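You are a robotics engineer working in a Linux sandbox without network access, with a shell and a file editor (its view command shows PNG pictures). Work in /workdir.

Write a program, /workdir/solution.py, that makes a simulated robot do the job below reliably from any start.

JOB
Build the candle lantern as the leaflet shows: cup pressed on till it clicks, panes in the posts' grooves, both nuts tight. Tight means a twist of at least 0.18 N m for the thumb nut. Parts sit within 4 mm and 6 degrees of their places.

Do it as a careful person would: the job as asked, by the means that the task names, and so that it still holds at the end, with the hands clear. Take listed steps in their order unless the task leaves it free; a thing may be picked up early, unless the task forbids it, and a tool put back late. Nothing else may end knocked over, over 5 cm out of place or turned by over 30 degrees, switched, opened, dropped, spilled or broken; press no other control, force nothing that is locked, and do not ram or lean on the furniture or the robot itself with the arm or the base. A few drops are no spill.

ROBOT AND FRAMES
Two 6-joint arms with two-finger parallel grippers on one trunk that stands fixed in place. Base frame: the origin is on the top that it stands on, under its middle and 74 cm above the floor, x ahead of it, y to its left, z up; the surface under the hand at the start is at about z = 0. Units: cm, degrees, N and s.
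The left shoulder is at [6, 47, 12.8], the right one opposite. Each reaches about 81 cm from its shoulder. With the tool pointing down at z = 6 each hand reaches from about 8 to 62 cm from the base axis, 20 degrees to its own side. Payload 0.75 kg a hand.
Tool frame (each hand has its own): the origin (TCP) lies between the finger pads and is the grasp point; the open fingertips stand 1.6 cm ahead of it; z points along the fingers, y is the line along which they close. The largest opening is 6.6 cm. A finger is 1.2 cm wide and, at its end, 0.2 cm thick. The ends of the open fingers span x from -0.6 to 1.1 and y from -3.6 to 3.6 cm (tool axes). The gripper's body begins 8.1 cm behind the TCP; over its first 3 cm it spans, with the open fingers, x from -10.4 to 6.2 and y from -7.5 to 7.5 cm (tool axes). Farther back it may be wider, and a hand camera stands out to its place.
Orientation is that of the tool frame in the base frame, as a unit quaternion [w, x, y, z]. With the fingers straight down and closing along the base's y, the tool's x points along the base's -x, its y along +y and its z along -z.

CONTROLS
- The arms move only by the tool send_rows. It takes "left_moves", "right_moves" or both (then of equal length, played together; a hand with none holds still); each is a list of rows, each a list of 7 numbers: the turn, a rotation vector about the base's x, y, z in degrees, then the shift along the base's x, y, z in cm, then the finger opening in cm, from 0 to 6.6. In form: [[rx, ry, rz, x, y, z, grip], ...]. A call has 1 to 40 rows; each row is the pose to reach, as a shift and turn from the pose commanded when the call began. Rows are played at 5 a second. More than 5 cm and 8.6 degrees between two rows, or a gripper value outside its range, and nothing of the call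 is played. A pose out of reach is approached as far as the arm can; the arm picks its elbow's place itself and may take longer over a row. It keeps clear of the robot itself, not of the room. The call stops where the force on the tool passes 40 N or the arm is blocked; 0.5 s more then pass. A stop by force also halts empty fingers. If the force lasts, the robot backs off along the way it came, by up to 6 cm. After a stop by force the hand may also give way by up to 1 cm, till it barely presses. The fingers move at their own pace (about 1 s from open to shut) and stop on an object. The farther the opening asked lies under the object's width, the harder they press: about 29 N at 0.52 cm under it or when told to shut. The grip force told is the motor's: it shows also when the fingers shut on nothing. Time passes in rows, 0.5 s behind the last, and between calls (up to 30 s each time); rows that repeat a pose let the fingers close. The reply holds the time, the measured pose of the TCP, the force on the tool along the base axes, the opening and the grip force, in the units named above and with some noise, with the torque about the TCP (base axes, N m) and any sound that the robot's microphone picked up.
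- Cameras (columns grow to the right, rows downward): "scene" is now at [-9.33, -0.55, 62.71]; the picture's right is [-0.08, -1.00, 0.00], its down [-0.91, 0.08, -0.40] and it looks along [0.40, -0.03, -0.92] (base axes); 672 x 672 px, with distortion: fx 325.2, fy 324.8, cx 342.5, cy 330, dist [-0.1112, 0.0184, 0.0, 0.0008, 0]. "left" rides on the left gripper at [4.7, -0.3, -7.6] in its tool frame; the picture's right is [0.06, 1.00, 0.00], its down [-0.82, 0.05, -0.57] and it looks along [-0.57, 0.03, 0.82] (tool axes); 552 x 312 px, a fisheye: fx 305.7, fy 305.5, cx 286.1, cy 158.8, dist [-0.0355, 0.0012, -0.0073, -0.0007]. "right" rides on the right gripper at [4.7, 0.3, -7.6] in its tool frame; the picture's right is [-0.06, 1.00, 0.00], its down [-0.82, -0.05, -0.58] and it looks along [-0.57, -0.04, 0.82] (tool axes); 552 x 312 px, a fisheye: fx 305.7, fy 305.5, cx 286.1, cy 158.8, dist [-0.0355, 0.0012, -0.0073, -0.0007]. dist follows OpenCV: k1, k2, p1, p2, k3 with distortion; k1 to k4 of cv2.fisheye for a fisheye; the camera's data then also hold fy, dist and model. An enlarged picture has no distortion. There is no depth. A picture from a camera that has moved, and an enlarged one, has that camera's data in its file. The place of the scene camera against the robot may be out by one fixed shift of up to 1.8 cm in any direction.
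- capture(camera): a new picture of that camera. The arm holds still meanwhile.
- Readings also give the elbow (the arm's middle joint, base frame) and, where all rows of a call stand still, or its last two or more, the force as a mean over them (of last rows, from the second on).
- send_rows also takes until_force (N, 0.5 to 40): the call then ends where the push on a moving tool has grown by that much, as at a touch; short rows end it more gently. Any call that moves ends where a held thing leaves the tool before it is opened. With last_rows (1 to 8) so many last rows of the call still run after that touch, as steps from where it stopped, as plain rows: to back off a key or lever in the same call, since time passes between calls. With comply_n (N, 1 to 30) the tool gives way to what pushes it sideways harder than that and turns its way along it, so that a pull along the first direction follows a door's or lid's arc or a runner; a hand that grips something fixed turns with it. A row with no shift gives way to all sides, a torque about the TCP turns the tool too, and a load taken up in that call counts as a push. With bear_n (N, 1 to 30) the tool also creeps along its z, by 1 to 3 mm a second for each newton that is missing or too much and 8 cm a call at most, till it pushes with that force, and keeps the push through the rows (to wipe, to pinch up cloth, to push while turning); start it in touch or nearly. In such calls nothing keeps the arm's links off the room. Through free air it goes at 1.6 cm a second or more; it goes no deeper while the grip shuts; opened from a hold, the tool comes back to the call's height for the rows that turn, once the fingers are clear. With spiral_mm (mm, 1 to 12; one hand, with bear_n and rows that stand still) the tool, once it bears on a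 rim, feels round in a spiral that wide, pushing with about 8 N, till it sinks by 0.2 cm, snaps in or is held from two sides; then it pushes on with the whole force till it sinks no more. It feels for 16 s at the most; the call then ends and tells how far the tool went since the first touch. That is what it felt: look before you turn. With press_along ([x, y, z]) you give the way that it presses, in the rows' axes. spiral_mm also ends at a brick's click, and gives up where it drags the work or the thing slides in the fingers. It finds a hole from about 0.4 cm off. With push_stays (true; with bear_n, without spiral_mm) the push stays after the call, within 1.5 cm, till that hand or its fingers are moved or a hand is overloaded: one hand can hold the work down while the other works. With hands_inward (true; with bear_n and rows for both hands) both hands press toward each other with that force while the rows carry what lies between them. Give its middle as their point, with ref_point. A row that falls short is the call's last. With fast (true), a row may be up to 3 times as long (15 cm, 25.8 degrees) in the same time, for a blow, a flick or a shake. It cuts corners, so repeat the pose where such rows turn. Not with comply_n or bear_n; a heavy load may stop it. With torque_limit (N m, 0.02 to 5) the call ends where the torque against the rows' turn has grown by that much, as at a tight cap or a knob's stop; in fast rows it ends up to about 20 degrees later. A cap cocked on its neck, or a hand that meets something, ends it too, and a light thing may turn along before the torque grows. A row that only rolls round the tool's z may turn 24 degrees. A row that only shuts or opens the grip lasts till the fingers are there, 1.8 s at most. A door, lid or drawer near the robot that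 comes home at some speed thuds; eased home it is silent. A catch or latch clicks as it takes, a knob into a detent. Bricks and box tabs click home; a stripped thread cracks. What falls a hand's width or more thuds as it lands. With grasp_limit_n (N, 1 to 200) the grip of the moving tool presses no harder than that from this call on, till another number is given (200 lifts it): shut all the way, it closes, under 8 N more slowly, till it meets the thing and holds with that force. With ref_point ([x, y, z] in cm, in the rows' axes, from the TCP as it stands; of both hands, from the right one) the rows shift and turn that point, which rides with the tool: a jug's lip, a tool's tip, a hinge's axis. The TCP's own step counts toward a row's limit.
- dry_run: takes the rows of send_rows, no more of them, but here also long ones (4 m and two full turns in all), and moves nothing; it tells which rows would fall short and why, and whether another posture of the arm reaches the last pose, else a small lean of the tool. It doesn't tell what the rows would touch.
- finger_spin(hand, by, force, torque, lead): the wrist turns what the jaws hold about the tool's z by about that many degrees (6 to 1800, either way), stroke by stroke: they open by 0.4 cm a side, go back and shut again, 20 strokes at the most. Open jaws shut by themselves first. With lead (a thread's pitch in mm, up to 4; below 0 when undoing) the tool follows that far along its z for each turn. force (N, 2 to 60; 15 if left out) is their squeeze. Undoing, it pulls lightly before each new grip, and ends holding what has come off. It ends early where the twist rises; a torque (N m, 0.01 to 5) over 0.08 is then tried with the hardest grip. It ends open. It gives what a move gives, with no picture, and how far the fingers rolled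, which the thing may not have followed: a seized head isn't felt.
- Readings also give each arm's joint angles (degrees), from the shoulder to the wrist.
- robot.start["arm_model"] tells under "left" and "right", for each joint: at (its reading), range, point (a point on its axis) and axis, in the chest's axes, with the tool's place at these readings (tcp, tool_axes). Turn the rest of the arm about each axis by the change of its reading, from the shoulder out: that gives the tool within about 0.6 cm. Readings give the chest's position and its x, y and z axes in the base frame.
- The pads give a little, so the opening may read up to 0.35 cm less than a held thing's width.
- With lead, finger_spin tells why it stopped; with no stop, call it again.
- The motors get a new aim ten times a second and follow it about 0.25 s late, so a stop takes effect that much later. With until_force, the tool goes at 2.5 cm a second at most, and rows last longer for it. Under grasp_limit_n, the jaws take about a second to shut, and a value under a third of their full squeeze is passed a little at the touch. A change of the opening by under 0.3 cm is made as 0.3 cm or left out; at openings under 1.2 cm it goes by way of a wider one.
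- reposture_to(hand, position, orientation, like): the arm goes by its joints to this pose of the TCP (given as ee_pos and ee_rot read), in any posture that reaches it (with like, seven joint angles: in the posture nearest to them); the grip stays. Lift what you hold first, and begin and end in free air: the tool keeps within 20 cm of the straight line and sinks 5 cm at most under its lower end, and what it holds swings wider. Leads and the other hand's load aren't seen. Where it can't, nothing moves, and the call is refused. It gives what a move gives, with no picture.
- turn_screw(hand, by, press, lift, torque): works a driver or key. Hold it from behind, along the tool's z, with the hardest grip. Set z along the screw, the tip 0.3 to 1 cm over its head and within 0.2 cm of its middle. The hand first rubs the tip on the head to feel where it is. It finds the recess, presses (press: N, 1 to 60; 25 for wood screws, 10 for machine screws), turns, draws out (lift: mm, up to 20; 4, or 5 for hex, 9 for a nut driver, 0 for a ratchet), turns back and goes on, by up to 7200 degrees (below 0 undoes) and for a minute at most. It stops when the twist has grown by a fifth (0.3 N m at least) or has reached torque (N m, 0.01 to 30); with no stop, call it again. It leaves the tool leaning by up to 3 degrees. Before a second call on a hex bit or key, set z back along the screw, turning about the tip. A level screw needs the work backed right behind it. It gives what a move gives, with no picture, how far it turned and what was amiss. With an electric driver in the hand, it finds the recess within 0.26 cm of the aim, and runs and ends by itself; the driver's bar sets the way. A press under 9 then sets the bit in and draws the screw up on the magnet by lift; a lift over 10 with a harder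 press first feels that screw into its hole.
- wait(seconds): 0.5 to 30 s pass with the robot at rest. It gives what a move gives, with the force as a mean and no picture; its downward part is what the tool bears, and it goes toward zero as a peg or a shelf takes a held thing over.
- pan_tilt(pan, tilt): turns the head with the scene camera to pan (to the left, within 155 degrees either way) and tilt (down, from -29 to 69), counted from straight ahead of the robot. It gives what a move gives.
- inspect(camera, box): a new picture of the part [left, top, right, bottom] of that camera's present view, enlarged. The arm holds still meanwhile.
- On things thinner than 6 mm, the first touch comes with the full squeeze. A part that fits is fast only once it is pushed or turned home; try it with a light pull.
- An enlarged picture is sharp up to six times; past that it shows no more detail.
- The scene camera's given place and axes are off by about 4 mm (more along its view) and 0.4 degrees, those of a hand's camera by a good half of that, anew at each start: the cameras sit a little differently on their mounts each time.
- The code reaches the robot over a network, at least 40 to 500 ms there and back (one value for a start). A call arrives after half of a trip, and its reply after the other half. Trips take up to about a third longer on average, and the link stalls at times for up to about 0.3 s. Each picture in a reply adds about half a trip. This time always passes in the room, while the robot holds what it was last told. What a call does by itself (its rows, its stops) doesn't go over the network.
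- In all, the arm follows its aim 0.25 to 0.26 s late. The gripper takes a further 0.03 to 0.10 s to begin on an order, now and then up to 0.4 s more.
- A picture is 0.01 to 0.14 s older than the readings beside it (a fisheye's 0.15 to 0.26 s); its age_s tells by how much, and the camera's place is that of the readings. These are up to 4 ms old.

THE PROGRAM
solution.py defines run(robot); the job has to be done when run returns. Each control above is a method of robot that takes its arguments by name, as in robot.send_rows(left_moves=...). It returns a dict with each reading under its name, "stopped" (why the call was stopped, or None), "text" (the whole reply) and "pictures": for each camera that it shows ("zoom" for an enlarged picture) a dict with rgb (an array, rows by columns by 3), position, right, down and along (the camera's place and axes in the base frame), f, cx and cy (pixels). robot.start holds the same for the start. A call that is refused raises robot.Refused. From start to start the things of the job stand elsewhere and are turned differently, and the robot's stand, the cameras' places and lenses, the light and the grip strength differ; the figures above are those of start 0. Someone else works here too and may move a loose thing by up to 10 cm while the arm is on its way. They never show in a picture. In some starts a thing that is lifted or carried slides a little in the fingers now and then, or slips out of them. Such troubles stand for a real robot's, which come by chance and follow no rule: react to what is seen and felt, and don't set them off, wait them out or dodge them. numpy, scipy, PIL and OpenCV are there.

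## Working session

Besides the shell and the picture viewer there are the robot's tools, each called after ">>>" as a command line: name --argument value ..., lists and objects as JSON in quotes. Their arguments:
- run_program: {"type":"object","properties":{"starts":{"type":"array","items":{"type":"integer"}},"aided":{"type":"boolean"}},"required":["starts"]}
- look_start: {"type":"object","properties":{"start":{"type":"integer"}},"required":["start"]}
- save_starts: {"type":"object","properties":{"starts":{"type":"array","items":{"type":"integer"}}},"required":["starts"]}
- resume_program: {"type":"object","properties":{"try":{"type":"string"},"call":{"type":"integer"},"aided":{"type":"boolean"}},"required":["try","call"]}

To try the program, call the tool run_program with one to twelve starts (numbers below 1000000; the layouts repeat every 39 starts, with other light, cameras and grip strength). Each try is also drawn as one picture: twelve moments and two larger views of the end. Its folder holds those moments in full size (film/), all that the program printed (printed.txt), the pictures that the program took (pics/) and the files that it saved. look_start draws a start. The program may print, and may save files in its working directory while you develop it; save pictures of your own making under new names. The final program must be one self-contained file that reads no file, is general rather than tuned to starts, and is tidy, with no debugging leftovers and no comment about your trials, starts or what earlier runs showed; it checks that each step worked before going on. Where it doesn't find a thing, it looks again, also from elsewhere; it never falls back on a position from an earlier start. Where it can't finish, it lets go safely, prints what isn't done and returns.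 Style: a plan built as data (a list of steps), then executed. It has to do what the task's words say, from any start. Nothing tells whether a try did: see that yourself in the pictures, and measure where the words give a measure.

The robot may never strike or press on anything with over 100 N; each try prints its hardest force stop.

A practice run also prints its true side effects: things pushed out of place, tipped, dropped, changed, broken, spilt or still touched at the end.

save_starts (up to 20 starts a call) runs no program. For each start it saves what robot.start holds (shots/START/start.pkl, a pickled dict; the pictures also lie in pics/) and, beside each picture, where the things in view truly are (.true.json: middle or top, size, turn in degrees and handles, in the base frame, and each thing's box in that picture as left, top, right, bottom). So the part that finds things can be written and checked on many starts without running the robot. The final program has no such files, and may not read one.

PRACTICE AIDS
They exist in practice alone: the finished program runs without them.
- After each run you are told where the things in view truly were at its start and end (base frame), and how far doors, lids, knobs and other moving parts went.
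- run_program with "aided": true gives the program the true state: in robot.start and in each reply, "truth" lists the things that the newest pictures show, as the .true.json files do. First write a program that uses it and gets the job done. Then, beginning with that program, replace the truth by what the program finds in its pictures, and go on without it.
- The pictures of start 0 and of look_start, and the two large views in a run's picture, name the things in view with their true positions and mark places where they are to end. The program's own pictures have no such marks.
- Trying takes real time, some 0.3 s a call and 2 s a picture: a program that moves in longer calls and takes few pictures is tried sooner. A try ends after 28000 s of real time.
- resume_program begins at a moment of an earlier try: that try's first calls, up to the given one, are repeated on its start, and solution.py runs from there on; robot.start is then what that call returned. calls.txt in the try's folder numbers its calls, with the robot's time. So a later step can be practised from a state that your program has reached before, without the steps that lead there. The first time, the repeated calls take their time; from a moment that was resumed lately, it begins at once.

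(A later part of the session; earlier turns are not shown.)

```bash
cd /workdir && cat src/f_arm.py src/g_plan.py src/h_sight.py
```

```text
# ---------------------------------------------------------------- moving the arms

class Trouble(Exception):
    """A step did not go as it should; it may be tried again."""


class Play:
    """The dead bands of an arm's joints: how far an aim must lead its joint before friction lets it go."""

    HALF = np.array([0.17, 0.8, 0.38, 0.18, 0.26, 0.15])
    SCATTER = np.array([0.06, 0.15, 0.15, 0.08, 0.13, 0.1])

    def __init__(self):
        self.bands = np.c_[np.zeros(6), self.HALF]  # middle and half width
        self.doubt = np.array([np.diag([1.0, 0.1]) * half**2 for half in self.HALF])

    def lead(self, way):
        return self.bands[:, 0] + way * self.bands[:, 1]

    def learn(self, way, short, travel):
        """Take in how far the joints, last moving that way, have stopped short."""
        growth = np.c_[self.SCATTER**2 * (0.15 + travel / 2), self.HALF**2 * travel / 2000]
        doubt = self.doubt + growth[:, None] * np.eye(2)
        row = np.c_[np.ones(6), way]
        spread = np.einsum("jab,jb->ja", doubt, row)
        gain = np.abs(way)[:, None] * spread / (np.sum(spread * row, 1) + self.SCATTER**2)[:, None]
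        self.bands = self.bands + gain * short[:, None]
        self.bands[:, 1] = self.bands[:, 1].clip(0.3 * self.HALF, 2 * self.HALF)
        self.doubt = doubt - gain[:, :, None] * spread[:, None]


class Arm:
    """One arm: where it is, what it was told, and what it holds."""

    def __init__(self, start, side):
        self.side, self.linkage, self.play = side, Linkage(start, side), Play()
        self.hand = Body(side + " hand")
        self.limbs = [Body(side + " limb", limb_shape(3.2, span)) for span in self.linkage.lengths[:2]]
        self.pedestal = Body(side + " pedestal", pedestal_shape(), flat(*self.linkage.shoulder[:2]))
        self.note(start)
        self.mount = inv(self.linkage.told(self.joints)) @ camera_pose(start["pictures"][side])
        self.camera = Body(side + " camera", None, self.mount, self.hand)
        self.aim, self.way = self.joints, np.zeros(6)
        self.opening, self.held = WIDE, None

    def note(self, reply):
        self.width = reply[self.side + "_grip_width"]
        self.force = np.array(reply[self.side + "_ft_force"])
        self.moment = np.array(reply[self.side + "_moment"])
        self.hand.shape = hand_shape(round(self.width, 1))
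        self.stand(self.linkage.read(reply, self.side))

    def stand(self, joints):
        self.joints = joints
        self.hand.pose = self.linkage.real(joints)
        for limb, frame in zip(self.limbs, self.linkage.limb_poses(joints)):
            limb.pose = frame

    def rows(self, path):
        """Rows that lead the joints along a path: the aims go to the middle of their play, then ahead of the joints."""
        origin, at, rows = self.linkage.told(self.aim), self.joints, []
        self.way = np.zeros(6)
        for joints in (at, *path):
            self.way = (self.way + (joints - at) / 0.06).clip(-1, 1)
            self.aim, at = joints + self.play.lead(self.way), joints
            rows.append([*np.roll(offset(self.linkage.told(self.aim), origin), 3).tolist(), self.opening])
        return rows

    def line(self, goal, start=None):
        """Joint angles along the straight way to goal, or None where a part of it is out of reach."""
        start = self.hand.pose if start is None else start
        step = offset(goal, start)
        count = int(max(length(step[:3]) / 1.5, length(step[3:]) / 5)) + 1
        path = [self.linkage.solve(moved(start, step * k / count), self.linkage.STRETCH + 0.5)
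                for k in range(1, count + 1)]
        return None if any(joints is None for joints in path) else path


class Rig:
    """The robot's controls, with both arms kept track of."""

    def __init__(self, robot):
        self.robot = robot
        self.left, self.right = self.arms = [Arm(robot.start, side) for side in ("left", "right")]
        self.heard = ""

    def note(self, reply):
        for arm in self.arms:
            arm.note(reply)
        self.heard += str(reply.get("heard") or "")
        return reply

    def drive(self, paths, stride=3.0, rest=2, **options):
        """Lead arms together along their paths ({arm: joint angles}), at about stride cm a row."""
        dense = {arm: [arm.joints] for arm in paths}
        for goals in zip(*paths.values()):
            count = max(arm.linkage.rows_for(dense[arm][-1], goal, stride) for arm, goal in zip(paths, goals))
            for arm, goal in zip(paths, goals):
                dense[arm] += list(np.linspace(dense[arm][-1], goal, count + 1)[1:])
        total = len(dense[arm])
        for first in range(1, total, 30):
            hold = rest if first + 30 >= total else 0
            legs = {arm: [arm.joints, *path[first:first + 30]] for arm, path in dense.items()}
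            moves = {arm.side + "_moves": arm.rows(leg[1:]) for arm, leg in legs.items()}
            reply = self.note(self.robot.send_rows(**{key: rows + rows[-1:] * hold for key, rows in moves.items()},
                                                   **options))
            for arm, leg in legs.items():
                if reply["stopped"] or "out of reach" in reply["text"]:
                    arm.aim = arm.joints
                else:
                    arm.play.learn(arm.way, leg[-1] - arm.joints, length(leg[-1] - leg[0]))
            if reply["stopped"]:
                return reply["stopped"]
        return None

    def travel(self, paths, stride=3.0):
        if self.drive(paths, stride):
            raise Trouble("a move was cut short")

    def grip(self, arms, opening, **options):
        for arm in arms:
            arm.opening = opening
        self.drive({arm: [arm.joints] for arm in arms}, **options)

    def roll(self, arm, moves, **options):
        """Roll the tool and work the fingers, and leave the other joints be; moves are (turn, opening), one a row."""
        axis, rows, total = arm.linkage.told(arm.aim)[:3, 2], [], 0.0
        for turn, arm.opening in moves:
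            total += turn
            rows.append([*(total * axis).tolist(), 0, 0, 0, arm.opening])
        reply = self.note(self.robot.send_rows(**{arm.side + "_moves": rows}, **options))
        arm.aim = arm.joints if reply["stopped"] else arm.aim + np.r_[np.zeros(5), total]
        return reply

    def slide(self, arm, goal, stride=1.5):
        """Take the tool straight to goal."""
        path = arm.line(goal)
        if path is None:
            raise Trouble(f"the {arm.side} hand does not reach")
        self.travel({arm: path}, stride)

    def nudge(self, arm, goal, point, shift):
        """Shift a point of the tool, and take back a part of the tool's turn from goal."""
        at = arm.hand.pose @ pose(point)
        turn = offset(goal, at)[3:]
        roll = (turn @ at[:3, 2]) * at[:3, 2]
        turn = turn * (length(turn - roll) > 0.5) + roll * (length(turn - roll) <= 0.5) * (length(roll) > 0.12)
        self.slide(arm, moved(at, np.r_[shift, 0.6 * turn]) @ pose(-np.asarray(point)))

    def settle(self, arm, goal, point=(0, 0, 0), within=0.08, tries=6):
        """Correct until a point of the tool is where it belongs at goal."""
        for _ in range(tries):
            miss = apply(goal, point) - apply(arm.hand.pose, point)
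            if length(miss * [1, 1, 0.4]) < within:
                break
            self.nudge(arm, goal, point, miss)

    def creep(self, arm, goal, point=(0, 0, 0), step=0.3, push=7.0, way=-Z):
        """Go along way to goal in small steps, or till the resistance has grown by push; gives the way left."""
        free, bands, stalls = [], arm.play.bands, 0
        while True:
            before = apply(arm.hand.pose, point)
            miss = apply(goal, point) - before
            left = miss @ way
            if stalls > push / 3 or (stalls and free and -arm.force @ way > np.median(free) + push):
                arm.play.bands = bands
                return left
            if left < 0.1:
                return left
            ahead = np.clip(left, 0.15, step)
            self.nudge(arm, goal, point, (stalls == 0) * 0.8 * (miss - left * way) + ahead * way)
            if (apply(arm.hand.pose, point) - before) @ way > 0.45 * ahead:
                free.append(-arm.force @ way)
                bands, stalls = arm.play.bands, 0
            else:
                stalls += 1


# ---------------------------------------------------------------- free space

def box_around(shape, frame):
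    middle, half = shape.bounds
    return np.r_[apply(frame, middle), np.abs(frame[:3, :3]) @ half]


class Space:
    """Where one arm may go among the things as they stand, with a load (shapes, and their poses in the hand)."""

    def __init__(self, arm, things, opening=None, load=None):
        self.arm, self.linkage = arm, arm.linkage
        riding = [thing for thing in things if thing.rides_on(arm.hand)]
        self.load = [(thing.shape, inv(arm.hand.pose) @ thing.pose) for thing in riding] if load is None else load
        self.hand = arm.hand.shape if opening is None else hand_shape(round(opening, 1))
        self.fixed = [(thing.shape, thing.pose) for thing in things if thing not in (*riding, arm.hand, *arm.limbs)]
        self.boxes = np.array([box_around(*item) for item in self.fixed])
        self.own = np.array([thing is arm.pedestal for thing in things if thing not in (*riding, arm.hand, *arm.limbs)])

    def distance(self, shape, frame, skip=False):
        box = box_around(shape, frame)
        near = np.all(np.abs(self.boxes[:, :3] - box[:3]) < self.boxes[:, 3:] + box[3:] + FAR, 1) & ~np.array(skip)
        return min([FAR] + [gap(shape, frame, *self.fixed[k]) for k in np.flatnonzero(near)])

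    def clearance(self, joints, table=True):
        """How near the arm and its load come to anything, up to FAR."""
        if joints is None:
            return -FAR
        tool = self.linkage.real(joints)
        moving = [(self.hand, tool), *[(shape, tool @ local) for shape, local in self.load]]
        result = min(self.distance(shape, frame) for shape, frame in moving)
        for limb, frame in zip(self.arm.limbs, self.linkage.limb_poses(joints)):
            result = min(result, self.distance(limb.shape, frame, self.own) - 0.5)
        if table:
            result = min(result, *[apply(frame, shape.cloud)[:, 2].min() for shape, frame in moving])
        return result

    def open_between(self, start, end, margin):
        count = self.linkage.rows_for(start, end, 1.6)
        shares = np.arange(1, count + 1) / (count + 1)
        order = np.argsort(np.arange(count) * 0.618 % 1)
        return all(self.clearance(start + (end - start) * share) >= margin for share in shares[order])

    def route(self, goal):
        """Postures that lead from where the arm is to the goal posture, clear of everything."""
        random, ends = np.random.default_rng(0), [self.arm.joints, goal]
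        nodes, clear = list(ends), [self.clearance(joints) for joints in ends]
        for margin, count in ((2.0, 15), (2.0, 40), (1.4, 40), (1.0, 60), (0.7, 80)):
            for joints in self.stopovers(ends, random, count):
                if self.clearance(joints) > margin:
                    nodes.append(joints)
                    clear.append(margin)
            places = np.array([np.r_[self.linkage.told(joints)[:3, 3], joints[3:] / 8] for joints in nodes])
            costs, tested = length(places[:, None] - places) + 3.0, set()
            for _ in range(150):
                before = dijkstra(costs, indices=0, return_predecessors=True)[1]
                if before[1] < 0:
                    break
                chain = [1]
                while chain[0]:
                    chain.insert(0, before[chain[0]])
                for a, b in sorted(set(zip(chain, chain[1:])) - tested):
                    tested.add((a, b))
                    if not self.open_between(nodes[a], nodes[b], min(margin, clear[a], clear[b]) - 0.2):
                        costs[a, b] = costs[b, a] = 0
                        break
                else:
                    return [nodes[k] for k in chain[1:]]
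        raise Trouble(f"the {self.arm.side} arm has no free way")

    def stopovers(self, ends, random, count):
        """Postures above both ends, beside them, and high up between them."""
        for end, rise in product(ends, random.uniform((2, 6, 10, 15), (4, 8, 14, 20))):
            yield self.linkage.solve(shifted(self.linkage.real(end), rise * Z))
        for _ in range(count):
            joints = ends[0] + (ends[1] - ends[0]) * random.choice([0, 1, random.random()])
            tool = self.linkage.real(joints)
            inward = unit((self.linkage.shoulder - tool[:3, 3]) * [1, 1, 0])
            if random.random() < 0.6:
                place = tool[:3, 3] + inward * random.uniform(0, 16) + random.normal(0, 4, 3)
                place[2] = random.uniform(min(tool[2, 3], 30), 37)
            else:
                place = tool[:3, 3] + rot(random.uniform(-130, 130) * Z) @ inward * random.uniform(4, 20)
                place[2] += random.uniform(0, 6)
            found = self.linkage.solve(pose(place, tool[:3, :3]))
            if found is not None and abs(found[5] - joints[5]) < 90:
                yield found


# ---------------------------------------------------------------- looking

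def on_table(body, shift, turn):
    """A thing that stands flat may be out along the table and about the vertical only."""
    return Loose(body, (shift, shift, 0), (0, 0, 0 if body.kind.round else turn))


def outline_points(bodies):
    return np.vstack([apply(body.pose, body.shape.cloud[::3]) for body in bodies])


class Sight:
    """Takes pictures, and corrects the poses of things, hands and cameras by them."""

    GOOD = 0.5  # the least quality of a fit that is believed

    def __init__(self, rig, things):
        self.rig, self.things = rig, things
        pictures = rig.robot.start["pictures"]
        self.lenses = {name: Lens(pictures[name]) for name in ("scene", "left", "right")}
        self.head = Body("scene camera", None, camera_pose(pictures["scene"]))
        self.table = None

    def view(self, arm=None, points=None):
        """A picture from an arm's camera, or else the scene camera; enlarged around points where they are given."""
        name, camera = (arm.side, arm.camera) if arm else ("scene", self.head)
        if points is None:
            picture = self.rig.robot.capture(camera=name)["pictures"][name]
        else:
            lens = self.lenses[name]
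            pixels = lens.project(apply(inv(camera.pose), points))
            low, high = pixels.min(0), pixels.max(0)
            side = int(np.clip((high - low).max() + 24, lens.size.max() / 6, lens.size.min()))
            corner = np.clip((low + high - side) / 2, 0, lens.size - side).astype(int)
            box = [*corner.tolist(), *(corner + side).tolist()]
            picture = self.rig.robot.inspect(camera=name, box=box)["pictures"]["zoom"]
        if arm:
            arm.stand(arm.linkage.sharpen(arm.joints, camera_pose(picture) @ inv(arm.mount)))
        return View(picture, camera)

    def turn_head(self, pan, tilt):
        self.rig.note(self.rig.robot.pan_tilt(pan=pan, tilt=tilt))
        self.head.pose = camera_pose(self.rig.robot.capture(camera="scene")["pictures"]["scene"])

    def screens(self):
        return [thing for thing in self.things if thing.name != "mast"]

    def measure(self, arm, views, bodies, loose, search=True, least=GOOD):
        """Fit bodies to the views, with the arm's hand loose too; a poor fit changes nothing and gives None."""
        if arm:
            loose = [Loose(arm.hand, doubt=arm.linkage.expect(arm.joints)), *loose]
        fit = Fit(views, bodies, loose, self.screens())
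        fit = fit.search() if search else fit.refine()
        if fit.quality(bodies[0]) < least:
            for item in loose:
                item.undo()
            return None
        if arm:
            root = loose[0].root
            arm.linkage.learn(arm.joints, arm.hand.pose, root @ fit.doubt[:6, :6] @ root.T)
            arm.stand(arm.joints)
        return fit

    def find_fingers(self, arm, views):
        """Correct the place of a hand's camera by where it sees the open fingers."""
        fingers = Body("fingers", finger_outline(), parent=arm.hand)
        arm.camera.local = arm.mount
        return Fit(views, [fingers], [Loose(arm.camera, 0.2, 0.25)]).search().quality()

    def find_table(self, view):
        """Note the table's outline, and the leaflet that stands on it."""
        rim = view.on_level(view.patch(view.tint("grey", self.things)), 0)
        self.table = cv2.convexHull(rim[:, :2].astype(np.float32))
        sheet = view.patch(view.tint("white", self.things))
        if len(sheet) > 200:
            left, right = view.on_level([sheet[np.argmax(sheet @ way)] for way in ((-1, 1), (1, 1))], 0)
            yaw = np.degrees(np.arctan2(right[0] - left[0], left[1] - right[1]))
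            self.things.append(Body("leaflet", leaflet_shape(), flat(*(left + right)[:2] / 2, yaw)))

    def over_table(self, place, margin=0.0):
        return cv2.pointPolygonTest(self.table, (float(place[0]), float(place[1])), True) > margin

    def guesses(self, view, kind, count=14):
        """Poses at which a kind of thing fills a patch of its colour that nothing known accounts for."""
        covered, tint = view.cover(self.things), view.tint(kind.tint, self.things)
        free = tint & ~covered
        fill = np.where(covered, 0.3, tint)
        yaws = [0] if kind.round else np.arange(-kind.period / 2, kind.period / 2, 6)
        step = np.clip(kind.shape.bounds[1][:2].max() / 6, 0.5, 2.0) * (0.5 if kind is STRAP else 1)
        places = np.mgrid[-12:72:step, -70:70:step, 0:1].reshape(3, -1).T
        places = places[view.shows(places) & np.array([self.over_table(place, 2.0) for place in places])]
        middle, half = kind.shape.bounds
        rim = oblong(half[0] + 0.9, half[1] + 0.9, 0.8, *middle[:2])
        rim = np.concatenate(np.linspace(rim, np.roll(rim, 1, 0), 6, endpoint=False))
        found = []
        for yaw in yaws:
            inner, outer = [apply(flat(0, 0, yaw), points) for points in (kind.shape.filling, rim)]
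            likely = places[view.read(free, places[:, None] + inner[:6]).sum(1) > 1]
            in_front = 0.1 + ((likely - view.camera.place)[:, :2] @ outer[:, :2].T < 0)
            scores = (view.read(fill, likely[:, None] + inner).mean(1)
                      - np.sum(view.read(free, likely[:, None] + outer) * in_front, 1) / in_front.sum(1))
            found += [(scores[k], *likely[k, :2], yaw) for k in np.argsort(-scores)[:300] if scores[k] > 0.45]
        frames, standing = [], [thing for thing in self.things if isinstance(thing, Part)]
        for score, x, y, yaw in sorted(found, reverse=True):
            frame = flat(x, y, yaw)
            if any(length((x, y) - other[:2, 3]) < 2.2 and abs(wrap(yaw - yaw_of(other), kind.period)) < 15
                   for _, other in frames):
                continue
            if (all(self.over_table(point) for point in apply(frame, oblong(*half[:2], 0)))
                    and all(gap(kind.shape, frame, thing.shape, thing.pose) > -1.0 for thing in standing)):
                frames.append((score, frame))
                if len(frames) == count:
                    break
        return frames

    def find(self, arm, view, bodies):
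        """Look in a view for a part and what rides on it; a small one is made sure of in an enlarged picture."""
        part, before, ranked = bodies[0], bodies[0].pose, []
        for score, frame in self.guesses(view, part.kind):
            turns = round((yaw_of(before) - yaw_of(frame)) / part.kind.period)
            part.pose = frame @ flat(0, 0, turns * part.kind.period)
            quality = Fit([view], bodies, [on_table(part, 0.8, 3)], self.screens()).search(800, 2).quality()
            log(part.name, round(score, 2), round(quality, 2), frame[:2, 3], yaw_of(frame).round(), part.place[:2])
            if quality > 0.42:
                ranked.append((quality + score / 2, part.pose))
            if quality > 0.8:
                break
        for _, part.pose in sorted(ranked, key=lambda item: -item[0])[:2]:
            if part.kind in LARGE or self.measure(arm, [self.view(arm, outline_points(bodies))], bodies,
                                                  [on_table(part, 0.4, 1.5)]):
                return True
        part.pose = before
        return False

    def still_there(self, view, bodies):
        """Whether a view bears out a part where it stood, or hides it."""
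        loose = on_table(bodies[0], 0.3, 1.0)
        fit = Fit([view], bodies, [loose], self.screens()).search(500, 2)
        shown = np.mean(view.shows(outline_points(bodies), set(self.screens()) - set(bodies)))
        log('still', bodies[0].name, round(fit.quality(), 2), round(shown, 2), loose.strain()[:2] * 0.3)
        if shown < 0.5 or length(loose.strain()) < 1:
            loose.undo()
        return shown < 0.5 or fit.quality() > 0.45

    def find_head(self, anchors):
        """Correct the scene camera's height and lean by how the large things stand on the table."""
        views = [self.view(None, outline_points([anchor])) for anchor in anchors]
        for _ in range(3):
            loose = [Loose(self.head, (0, 0, 0.8), (0.5, 0.5, 0)), *[on_table(anchor, 1, 1) for anchor in anchors]]
            fit = Fit(views, anchors, loose, self.screens()).refine((6, 4, 3, 2, 1.5, 1))
        return fit.quality()

    def find_grooves(self, view, post):
        """Of a post's four ways round, take the one whose grooves the picture shows; gives whether that is news."""
        first, shown = post.local, []
        for turn in range(0, 360, 90):
            post.local = first @ flat(0, 0, turn)
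            fit = Fit([view], [post], [Loose(post, 0.05, 0.5)], self.screens()).refine((2, 1.5, 1))
            shown.append(fit.support[post] - 0.35 * fit.seen[post])
        post.local = first @ flat(0, 0, 90 * np.argmax(shown))
        log('grooves', np.array(shown), yaw_of(post.pose))
        return np.argmax(shown) > 0
```

```bash
cd /workdir && cat src/j_job.py src/k_move.py
```

```text
# ---------------------------------------------------------------- knowing the table

PARKED = np.array([0.0, -20.0, 80.0, 0.0, 120.0, 0.0])


def bearing_of(arm, place):
    outward = place - arm.linkage.shoulder
    return np.degrees(np.arctan2(outward[1], outward[0]))


class Workshop:
    """The robot, and what it knows of the table."""

    def __init__(self, robot):
        self.rig = Rig(robot)
        self.left, self.right = self.arms = self.rig.arms
        self.things = [*self.arm_bodies(), *[arm.pedestal for arm in self.arms]]
        self.sight = Sight(self.rig, self.things)
        self.things.append(Body("mast", mast_shape(self.sight.head.place)))
        self.kit = [Part(kind) for kind in LARGE + SMALL]
        self.kit += [Part(*item, rack) for rack in self.kit for item in rack.kind.stock]
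        self.base = self.kit[LARGE.index(BASE)]

    def parts(self, *kinds):
        """The parts whose places are known."""
        return [part for part in self.kit if part in self.things and (part.kind in kinds or not kinds)]

    def missing(self, *kinds):
        return [part for part in self.kit
                if part not in self.things and part.parent is None and (part.kind in kinds or not kinds)]

    def family(self, part):
        return [part, *[other for other in self.kit if other is not part and other.rides_on(part)]]

    def forget(self, part):
        self.things[:] = [thing for thing in self.things if not thing.rides_on(part)]

    def arm_bodies(self):
        return [body for arm in self.arms for body in (arm.hand, *arm.limbs)]

    def other(self, arm):
        return self.right if arm is self.left else self.left

    def space(self, arm, without=(), also=(), **options):
        return Space(arm, [thing for thing in (*self.things, *also) if thing not in without], **options)

    def go(self, arm, joints, stride=3.5):
        if joints is None:
            raise Trouble(f"the {arm.side} hand does not reach")
        self.rig.travel({arm: self.space(arm).route(joints)}, stride)

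    def park(self, *arms):
        for arm in arms or self.arms:
            if np.abs(arm.joints - PARKED).max() > 4:
                self.go(arm, PARKED)

    def wake(self):
        """Take the hands up and aside, learn where their cameras sit, and turn the head to the table."""
        paths = {}
        for arm in self.arms:
            foot, outward = arm.linkage.shoulder * [1, 1, 0], (arm.hand.place - arm.linkage.shoulder) * [1, 1, 0]
            raised = arm.linkage.solve(pose(foot + outward * min(1, 41 / length(outward)) + 31 * Z, arm.hand.pose[:3, :3]))
            paths[arm] = [arm.joints if raised is None else raised, PARKED]
        self.rig.travel(paths, 3.0)
        for arm in self.arms:
            self.sight.find_fingers(arm, [View(self.rig.robot.start["pictures"][arm.side], arm.camera),
                                          self.sight.view(arm)])
        self.sight.turn_head(0, 62)

    def survey(self):
        view = self.sight.view()
        if self.sight.table is None:
            self.sight.find_table(view)
        self.look_for(None, view, *LARGE)
        if self.sight.find_head(self.parts(*LARGE)) < self.sight.GOOD:
            raise Trouble("the large parts are not where they seemed")
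        self.look_for(None, view)
        posts = self.parts(CORNER_POST)
        view = self.sight.view(None, outline_points(posts or [self.base]))
        for post in posts:
            self.sight.find_grooves(view, post)

    def look_for(self, arm, view, *kinds):
        for part in self.missing(*kinds):
            if self.sight.find(arm, view, self.family(part)):
                self.things += self.family(part)

    def look_round(self):
        """Check that the things stand where they stood, and look for those that do not."""
        view = self.sight.view()
        for part in self.parts():
            if part.parent is None and not self.sight.still_there(view, self.family(part)):
                self.forget(part)
        self.look_for(None, view)

    def search(self, *kinds):
        """Look for missing parts: with the head, then with each hand's camera from above."""
        if self.missing(*kinds):
            self.park()
            self.look_round()
        for x, y in ((50, -20), (30, -42), (50, -42), (20, -14), (50, 28), (48, 6), (22, 22)):
            if self.missing(*kinds):
                arm = self.left if y > 0 else self.right
                self.park(self.other(arm))
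                for joints in self.viewpoints(arm, np.array([x, y, 0.0]), [0], (-15, 0, 15, 30)):
                    self.go(arm, joints)
                    self.look_for(arm, self.sight.view(arm))

    def viewpoints(self, arm, target, rolls, tilts=(10, 25, 40, 55)):
        """Postures from which the arm's camera looks at a point, one for each roll of the tool."""
        space, bearing = self.space(arm), bearing_of(arm, target)
        for roll in rolls:
            for tilt, distance in product(tilts, (32, 36, 40)):
                axes = hand_down(bearing, tilt) @ rot(roll * Z)
                place = target - axes @ (distance * np.array([-0.45, 0, 0.89]) + arm.mount[:3, 3])
                joints = arm.linkage.solve(pose(place, axes))
                if place[2] > 16 and space.clearance(joints) >= FAR - 0.5:
                    yield joints
                    break

    def calibrate(self):
        """Learn the errors of both arms by looking, from several sides, at large things whose poses are known."""
        for arm in self.arms:
            self.park(self.other(arm))
            anchors = sorted(self.parts(BASE, TOP_FRAME, PANE_RACK), key=lambda part: (
                part is not self.base, length(part.place - arm.linkage.shoulder)))
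            looks = 0
            for anchor, rolls in zip(anchors, ((0, -80, 80, 160), (0, 90))):
                for joints in self.viewpoints(arm, anchor.place + 3 * Z, rolls):
                    self.go(arm, joints)
                    looks += bool(self.sight.measure(arm, [self.sight.view(arm)], [anchor], [on_table(anchor, 0.05, 0.1)]))
            if looks < 4:
                raise Trouble(f"the {arm.side} camera does not see the parts where the head saw them")
        shift = np.mean([arm.linkage.errors[10:13] for arm in self.arms], 0) * [1, 1, 0]
        for body in (self.sight.head, *[thing for thing in self.things if thing.name == "leaflet"], *self.kit):
            if body.parent is None:
                body.pose = shifted(body.pose, -shift)
        for arm in self.arms:
            arm.linkage.errors[10:13] -= shift
            arm.stand(arm.joints)


# ---------------------------------------------------------------- moving parts about

TILTS = (0, 15, -15, 30, -30, 42)
LANTERN = lantern_shape()


class Way:
    """How a part gets somewhere: by which arm, with which pose of the tool on it, and to which pose."""

    def __init__(self, cost, part, arm, grip, goal):
        self.cost, self.part, self.arm, self.grip, self.goal = cost, part, arm, grip, goal


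def cheapest(ways):
    return min((way for way in ways if way and way.cost < np.inf), key=lambda way: way.cost, default=None)


class Mover(Workshop):

    def grip_cost(self, space, kind, tool, rise):
        """How awkward it is to have the tool at a part, and to come and go there; infinite where it cannot be."""
        postures = []
        for frame in (tool, kind.clear_of(tool), shifted(tool, rise * Z)):
            postures.append(space.linkage.solve(frame))
            if postures[-1] is None or abs(postures[-1][5] - postures[0][5]) > 45:
                return np.inf
        clearance = min(space.clearance(joints, table=False) for joints in postures)
        if clearance < 0.3 or apply(tool, space.hand.cloud)[:, 2].min() < 0.1:
            return np.inf
        return 1 / clearance + (postures[0][5] / 180)**2 + (postures[0][3] / 45)**2

    def way(self, part, goal, rise=2.5, tilts=(0,)):
        """The best way to take a part from where it stands to goal, turned any way that looks the same."""
        kind, ways = part.kind, []
        for arm in self.arms:
            space, costs = self.space(arm, [part, *self.arm_bodies()], opening=kind.opening), {}

            def cost(tool, height):
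                key = (np.round(tool, 2) + 0.0).tobytes()
                if key not in costs:
                    costs[key] = self.grip_cost(space, kind, tool, height)
                return costs[key]

            for tilt in tilts:
                for grip in kind.grips(tilt):
                    taking = cost(part.pose @ grip, self.lift_for(part)) + (tilt / 20)**2
                    for turn in np.arange(0, 360, kind.period) if taking < np.inf else ():
                        turned = goal @ flat(0, 0, turn)
                        ways.append(Way(taking + cost(turned @ grip, rise), part, arm, grip, turned))
                if cheapest(way for way in ways if way.arm is arm):
                    break
        return cheapest(ways)

    def takes(self, arm, part, frame, site):
        """Whether an arm could take a part at this pose from straight above, with the lantern built at a site."""
        space = self.space(arm, [part, *self.arm_bodies(), *self.family(self.base)],
                           [Body("lantern", LANTERN, site)], opening=part.kind.opening)
        return any(self.grip_cost(space, part.kind, frame @ grip, 2.5) < 1.5 for grip in part.kind.grips(0))

    def lift_for(self, part):
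        return 2.5 if part.parent is None else 3.5

    # ------------------------------------------------------------ taking and letting go

    def spot(self, arm, part, shift):
        """Look with an arm's camera at a part that stands on the table or in a rack."""
        if part.parent is None:
            bodies, loose = self.family(part), [on_table(part, shift, 4 * shift)]
        else:
            bodies, loose = [part, part.parent], [Loose(part, 0.05, 1.0), on_table(part.parent, shift / 2, shift)]
        view = self.sight.view(arm)
        if not self.sight.measure(arm, [view], bodies, loose):
            raise Trouble(f"the {part.name} is not where it was")
        if part.kind is CORNER_POST and self.sight.find_grooves(view, part):
            raise Trouble("the post's grooves face another way")

    def hover(self, arm, tools):
        """Go to the first of these poses that is in reach and clear of things."""
        self.park(self.other(arm))
        space = self.space(arm)
        postures = [arm.linkage.solve(tool) for tool in tools]
        self.go(arm, next((joints for joints in postures if space.clearance(joints) > 0.5), postures[-1]))

    def pick(self, way):
        part, arm, grip = way.part, way.arm, way.grip
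        kind, rig = part.kind, self.rig
        arm.opening = kind.opening
        self.hover(arm, [kind.clear_of(part.pose @ grip, spare) for spare in (4.5, 3.0, 1.8, 0.8)])
        self.spot(arm, part, 0.6)
        rig.slide(arm, kind.clear_of(part.pose @ grip, 0.5))
        rig.settle(arm, kind.clear_of(part.pose @ grip, 0.5), within=0.15)
        self.spot(arm, part, 0.15)
        tool = part.pose @ grip
        rig.slide(arm, tool @ pose(-0.8 * Z), 1.0)
        if rig.creep(arm, tool, step=0.4, way=tool[:3, 2]) > 0.4:
            raise Trouble(f"the fingers do not get round the {part.name}")
        rig.settle(arm, tool, within=0.1)
        rig.grip([arm], 0.0)
        if abs(arm.width - kind.width + 0.1) > 0.4:
            raise Trouble(f"the fingers missed the {part.name}")
        lift, held_at = self.lift_for(part), pose(kind.point)
        slack = offset(inv(arm.hand.pose) @ part.pose @ grip @ held_at, held_at) * [1, 0, 1, 0, 1, 0]
        part.parent, arm.held = arm.hand, part
        part.local = moved(held_at, slack) @ inv(held_at) @ inv(grip)
        rig.slide(arm, shifted(arm.hand.pose, lift * Z), 0.8)

    def in_hand(self, arm, slack=1.0):
        """The held part, as loose as the fingers leave it."""
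        part = arm.held
        pivot = apply(inv(part.local), part.kind.point)
        return Loose(part, np.array([0.15, 0.04, 0.15]) * slack, np.array([0.4, 1.5, 0.4]) * slack, pivot,
                     arm.hand.pose[:3, :3])

    def release(self, arm, parent=None):
        part = arm.held
        part.attach(parent)
        arm.held = None
        self.rig.grip([arm], part.kind.opening)
        self.rig.slide(arm, part.kind.clear_of(arm.hand.pose), 1.0)

    def put_down(self, arm, goal):
        part = arm.held

        def tool(height):
            return shifted(goal, height * Z) @ inv(part.local)

        self.hover(arm, [tool(2.5)])
        views = [self.sight.view(arm), self.sight.view(None, outline_points([part]))]
        self.sight.measure(None, views, [part], [self.in_hand(arm, 2.0)], least=0.4)
        self.rig.slide(arm, tool(0.8))
        self.rig.creep(arm, tool(-1.0), part.local[:3, 3], 0.25)
        self.release(arm)
        part.pose = flat(*part.place[:2], yaw_of(part.pose))
        self.spot(arm, part, 0.3)

    # ------------------------------------------------------------ making room

    def free_spots(self, part, arm, keep_out=()):
        """Poses on the table where a part is in nobody's way and within an arm's easy reach, nearest first."""
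        middle = np.mean([one.linkage.shoulder for one in self.arms], 0) * [1, 1, 0] + 12 * X
        places = np.mgrid[8:52:2.0, -50:50:2.0, 0:1].reshape(3, -1).T
        reach = arm.linkage.stretch(places + (part.kind.height + 4) * Z)
        easy = (reach < 57.5) & (length((places - arm.linkage.shoulder)[:, :2]) > 24)
        crowding = (1 - length((places - middle) / [16, 24, 1])).clip(0)
        costs = length(places - part.place) + 100 * crowding + 3 * (reach - 53).clip(0)
        others = [(thing.shape, thing.pose) for thing in self.things if thing not in (part, *self.arm_bodies())]
        others += [(BASE.shape, frame) for frame in keep_out]
        for place in places[easy][np.argsort(costs[easy])]:
            for turn in [0] if part.kind.round else (0, 45, 90, 135):
                frame = flat(*place[:2], yaw_of(part.pose) + turn)
                if self.sight.over_table(place, 8) and all(gap(part.shape, frame, *other) > 2.9 for other in others):
                    yield frame

    def shift(self, part, arm, keep_out=()):
        """Move a part to a free spot at which an arm can take it; keep_out are poses that the base will pass."""
        ways, tried = [], []
        for goal in self.free_spots(part, arm, keep_out):
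            if (all(length(goal[:3, 3] - place) > 3.5 for place in tried)
                    and self.takes(arm, part, goal, keep_out[-1] if keep_out else self.base.pose)):
                tried.append(goal[:3, 3])
                ways.append(self.way(part, goal, tilts=TILTS))
                if len(tried) == 20 or (cheapest(ways) and cheapest(ways).cost < 2 + len(tried) / 3):
                    break
        way = cheapest(ways)
        if not way:
            raise Trouble(f"there is no way to move the {part.name}")
        log('SHIFT', part.name, way.arm.side, round(way.cost, 1), part.place[:2].round(), way.goal[:2, 3])
        self.pick(way)
        self.put_down(way.arm, way.goal)

    # ------------------------------------------------------------ moving the base

    def carry_base(self, carry):
        rig, base = self.rig, self.base
        for arm in self.arms:
            arm.opening = 3.0
            self.go(arm, arm.linkage.solve(carry.tool(arm, base.pose) @ pose(-5.5 * Z)))
            self.spot(arm, base, 0.3)
        for arm in self.arms:
            self.spot(arm, base, 0.2)
            rig.slide(arm, carry.tool(arm, base.pose))
            rig.settle(arm, carry.tool(arm, base.pose), within=0.1)
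        rig.grip(self.arms, 0.0)
        if any(abs(arm.width - 0.5) > 0.3 for arm in self.arms):
            raise Trouble("the fingers missed a rod")
        poses, paths = carry.poses(), {}
        for arm in self.arms:
            slack = inv(carry.tool(arm, poses[0])) @ arm.hand.pose
            paths[arm] = [arm.linkage.solve(carry.tool(arm, frame) @ slack, 60) for frame in poses[1:]]
            if any(joints is None for joints in paths[arm]):
                raise Trouble(f"the {arm.side} hand does not reach")
        for leg, stride, end in ((slice(1), 0.5, 1), (slice(1, -1), 1.2, -2), (slice(-1, None), 0.4, -1)):
            rig.travel({arm: path[leg] for arm, path in paths.items()}, stride)
            base.pose = poses[end]
        rig.travel({arm: path[-1:] for arm, path in paths.items()})
        rig.grip(self.arms, 3.0)
        rig.travel({arm: [arm.linkage.solve(arm.hand.pose @ pose(-5.5 * Z))] for arm in self.arms}, 1.0)
        if not self.sight.measure(None, [self.sight.view(None, outline_points([base]))], self.family(base),
                                  [on_table(base, 0.5, 2)]):
            raise Trouble("the base is not where it was put")


class Carry:
    """A way for both hands to carry the base, each by the top of a rod, to another site."""

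    def __init__(self, shop, site, side, turn, tilts, lift, turning):
        self.shop, self.site, self.turn, self.lift, self.turning = shop, site, turn, lift, turning
        self.sides, self.tilts = dict(zip(shop.arms, (side, -side))), dict(zip(shop.arms, tilts))

    @classmethod
    def options(cls, shop, site):
        """The left hand takes the rod that ends up on its side."""
        turns = [(side, yaw_of(site) % 180 - 90 - wrap(yaw_of(shop.base.pose) - 90 * side)) for side in (1, -1)]
        for lift, (side, turn), turning, tilts in product(
                (1.5, 3.5, 6.0), sorted(turns, key=lambda item: abs(item[1])), ((0, 1), (0.5, 1), (0, 0.5)),
                ((35, 35), (35, 55), (55, 35), (55, 55), (55, 70), (70, 55))):
            if abs(turn) < 130:
                yield cls(shop, site, side, turn, tilts, lift, turning)

    def poses(self):
        start = self.shop.base.pose
        shift, (early, late) = self.site[:3, 3] - start[:3, 3], self.turning
        shares = np.linspace(0, 1, int(length(shift) / 2.5 + abs(self.turn) / 10) + 2)
        turns = self.turn * np.clip((shares - early) / (late - early), 0, 1)
        high = [moved(start, np.r_[shift * share + self.lift * Z, turn * Z]) for share, turn in zip(shares, turns)]
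        return [start, *high, shifted(high[-1], -self.lift * Z)]

    def tool(self, arm, base_pose):
        place = apply(base_pose, (self.sides[arm] * ROD, 0, ROD_TOP - 1.5))
        return pose(place, hand_down(bearing_of(arm, place), self.tilts[arm])) @ pose((-PAD, 0, -0.2))

    def in_the_way(self):
        """The things that the base would come too near."""
        shop, poses = self.shop, self.poses()
        found = []
        for thing in shop.things:
            if thing not in shop.arm_bodies() and not thing.rides_on(shop.base):
                gaps = [gap(BASE.shape, frame, thing.shape, thing.pose) for frame in poses]
                if gaps[-1] < 1.3 or min(gaps[2:-1]) < min(1.2, gaps[1] - 0.05):
                    found.append(thing)
        return found

    def in_reach(self, without=()):
        shop, poses, hand = self.shop, self.poses(), hand_shape(3.0)
        tools = [[self.tool(arm, frame) for arm in shop.arms] for frame in poses]
        tools += [[tool @ pose(-5.5 * Z) for tool in pair] for pair in (tools[0], tools[-1])]
        if any(arm.linkage.joints_told(tool, 57.5) is None for pair in tools for arm, tool in zip(shop.arms, pair)):
            return False
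        load = shop.family(shop.base)
        if any(gap(hand, tool, thing.shape, frame @ thing.local) < 0.5
               for frame, pair in zip([*poses, poses[0], poses[-1]], tools) for tool in pair for thing in load[1:]):
            return False
        spaces = [shop.space(arm, [*load, *without, *shop.arm_bodies()], opening=3.0) for arm in shop.arms]
        return (all(gap(hand, left, hand, right) > 1.5 for left, right in tools)
                and all(space.clearance(space.linkage.solve(tool)) > 1.0
                        for pair in tools for space, tool in zip(spaces, pair)))
```

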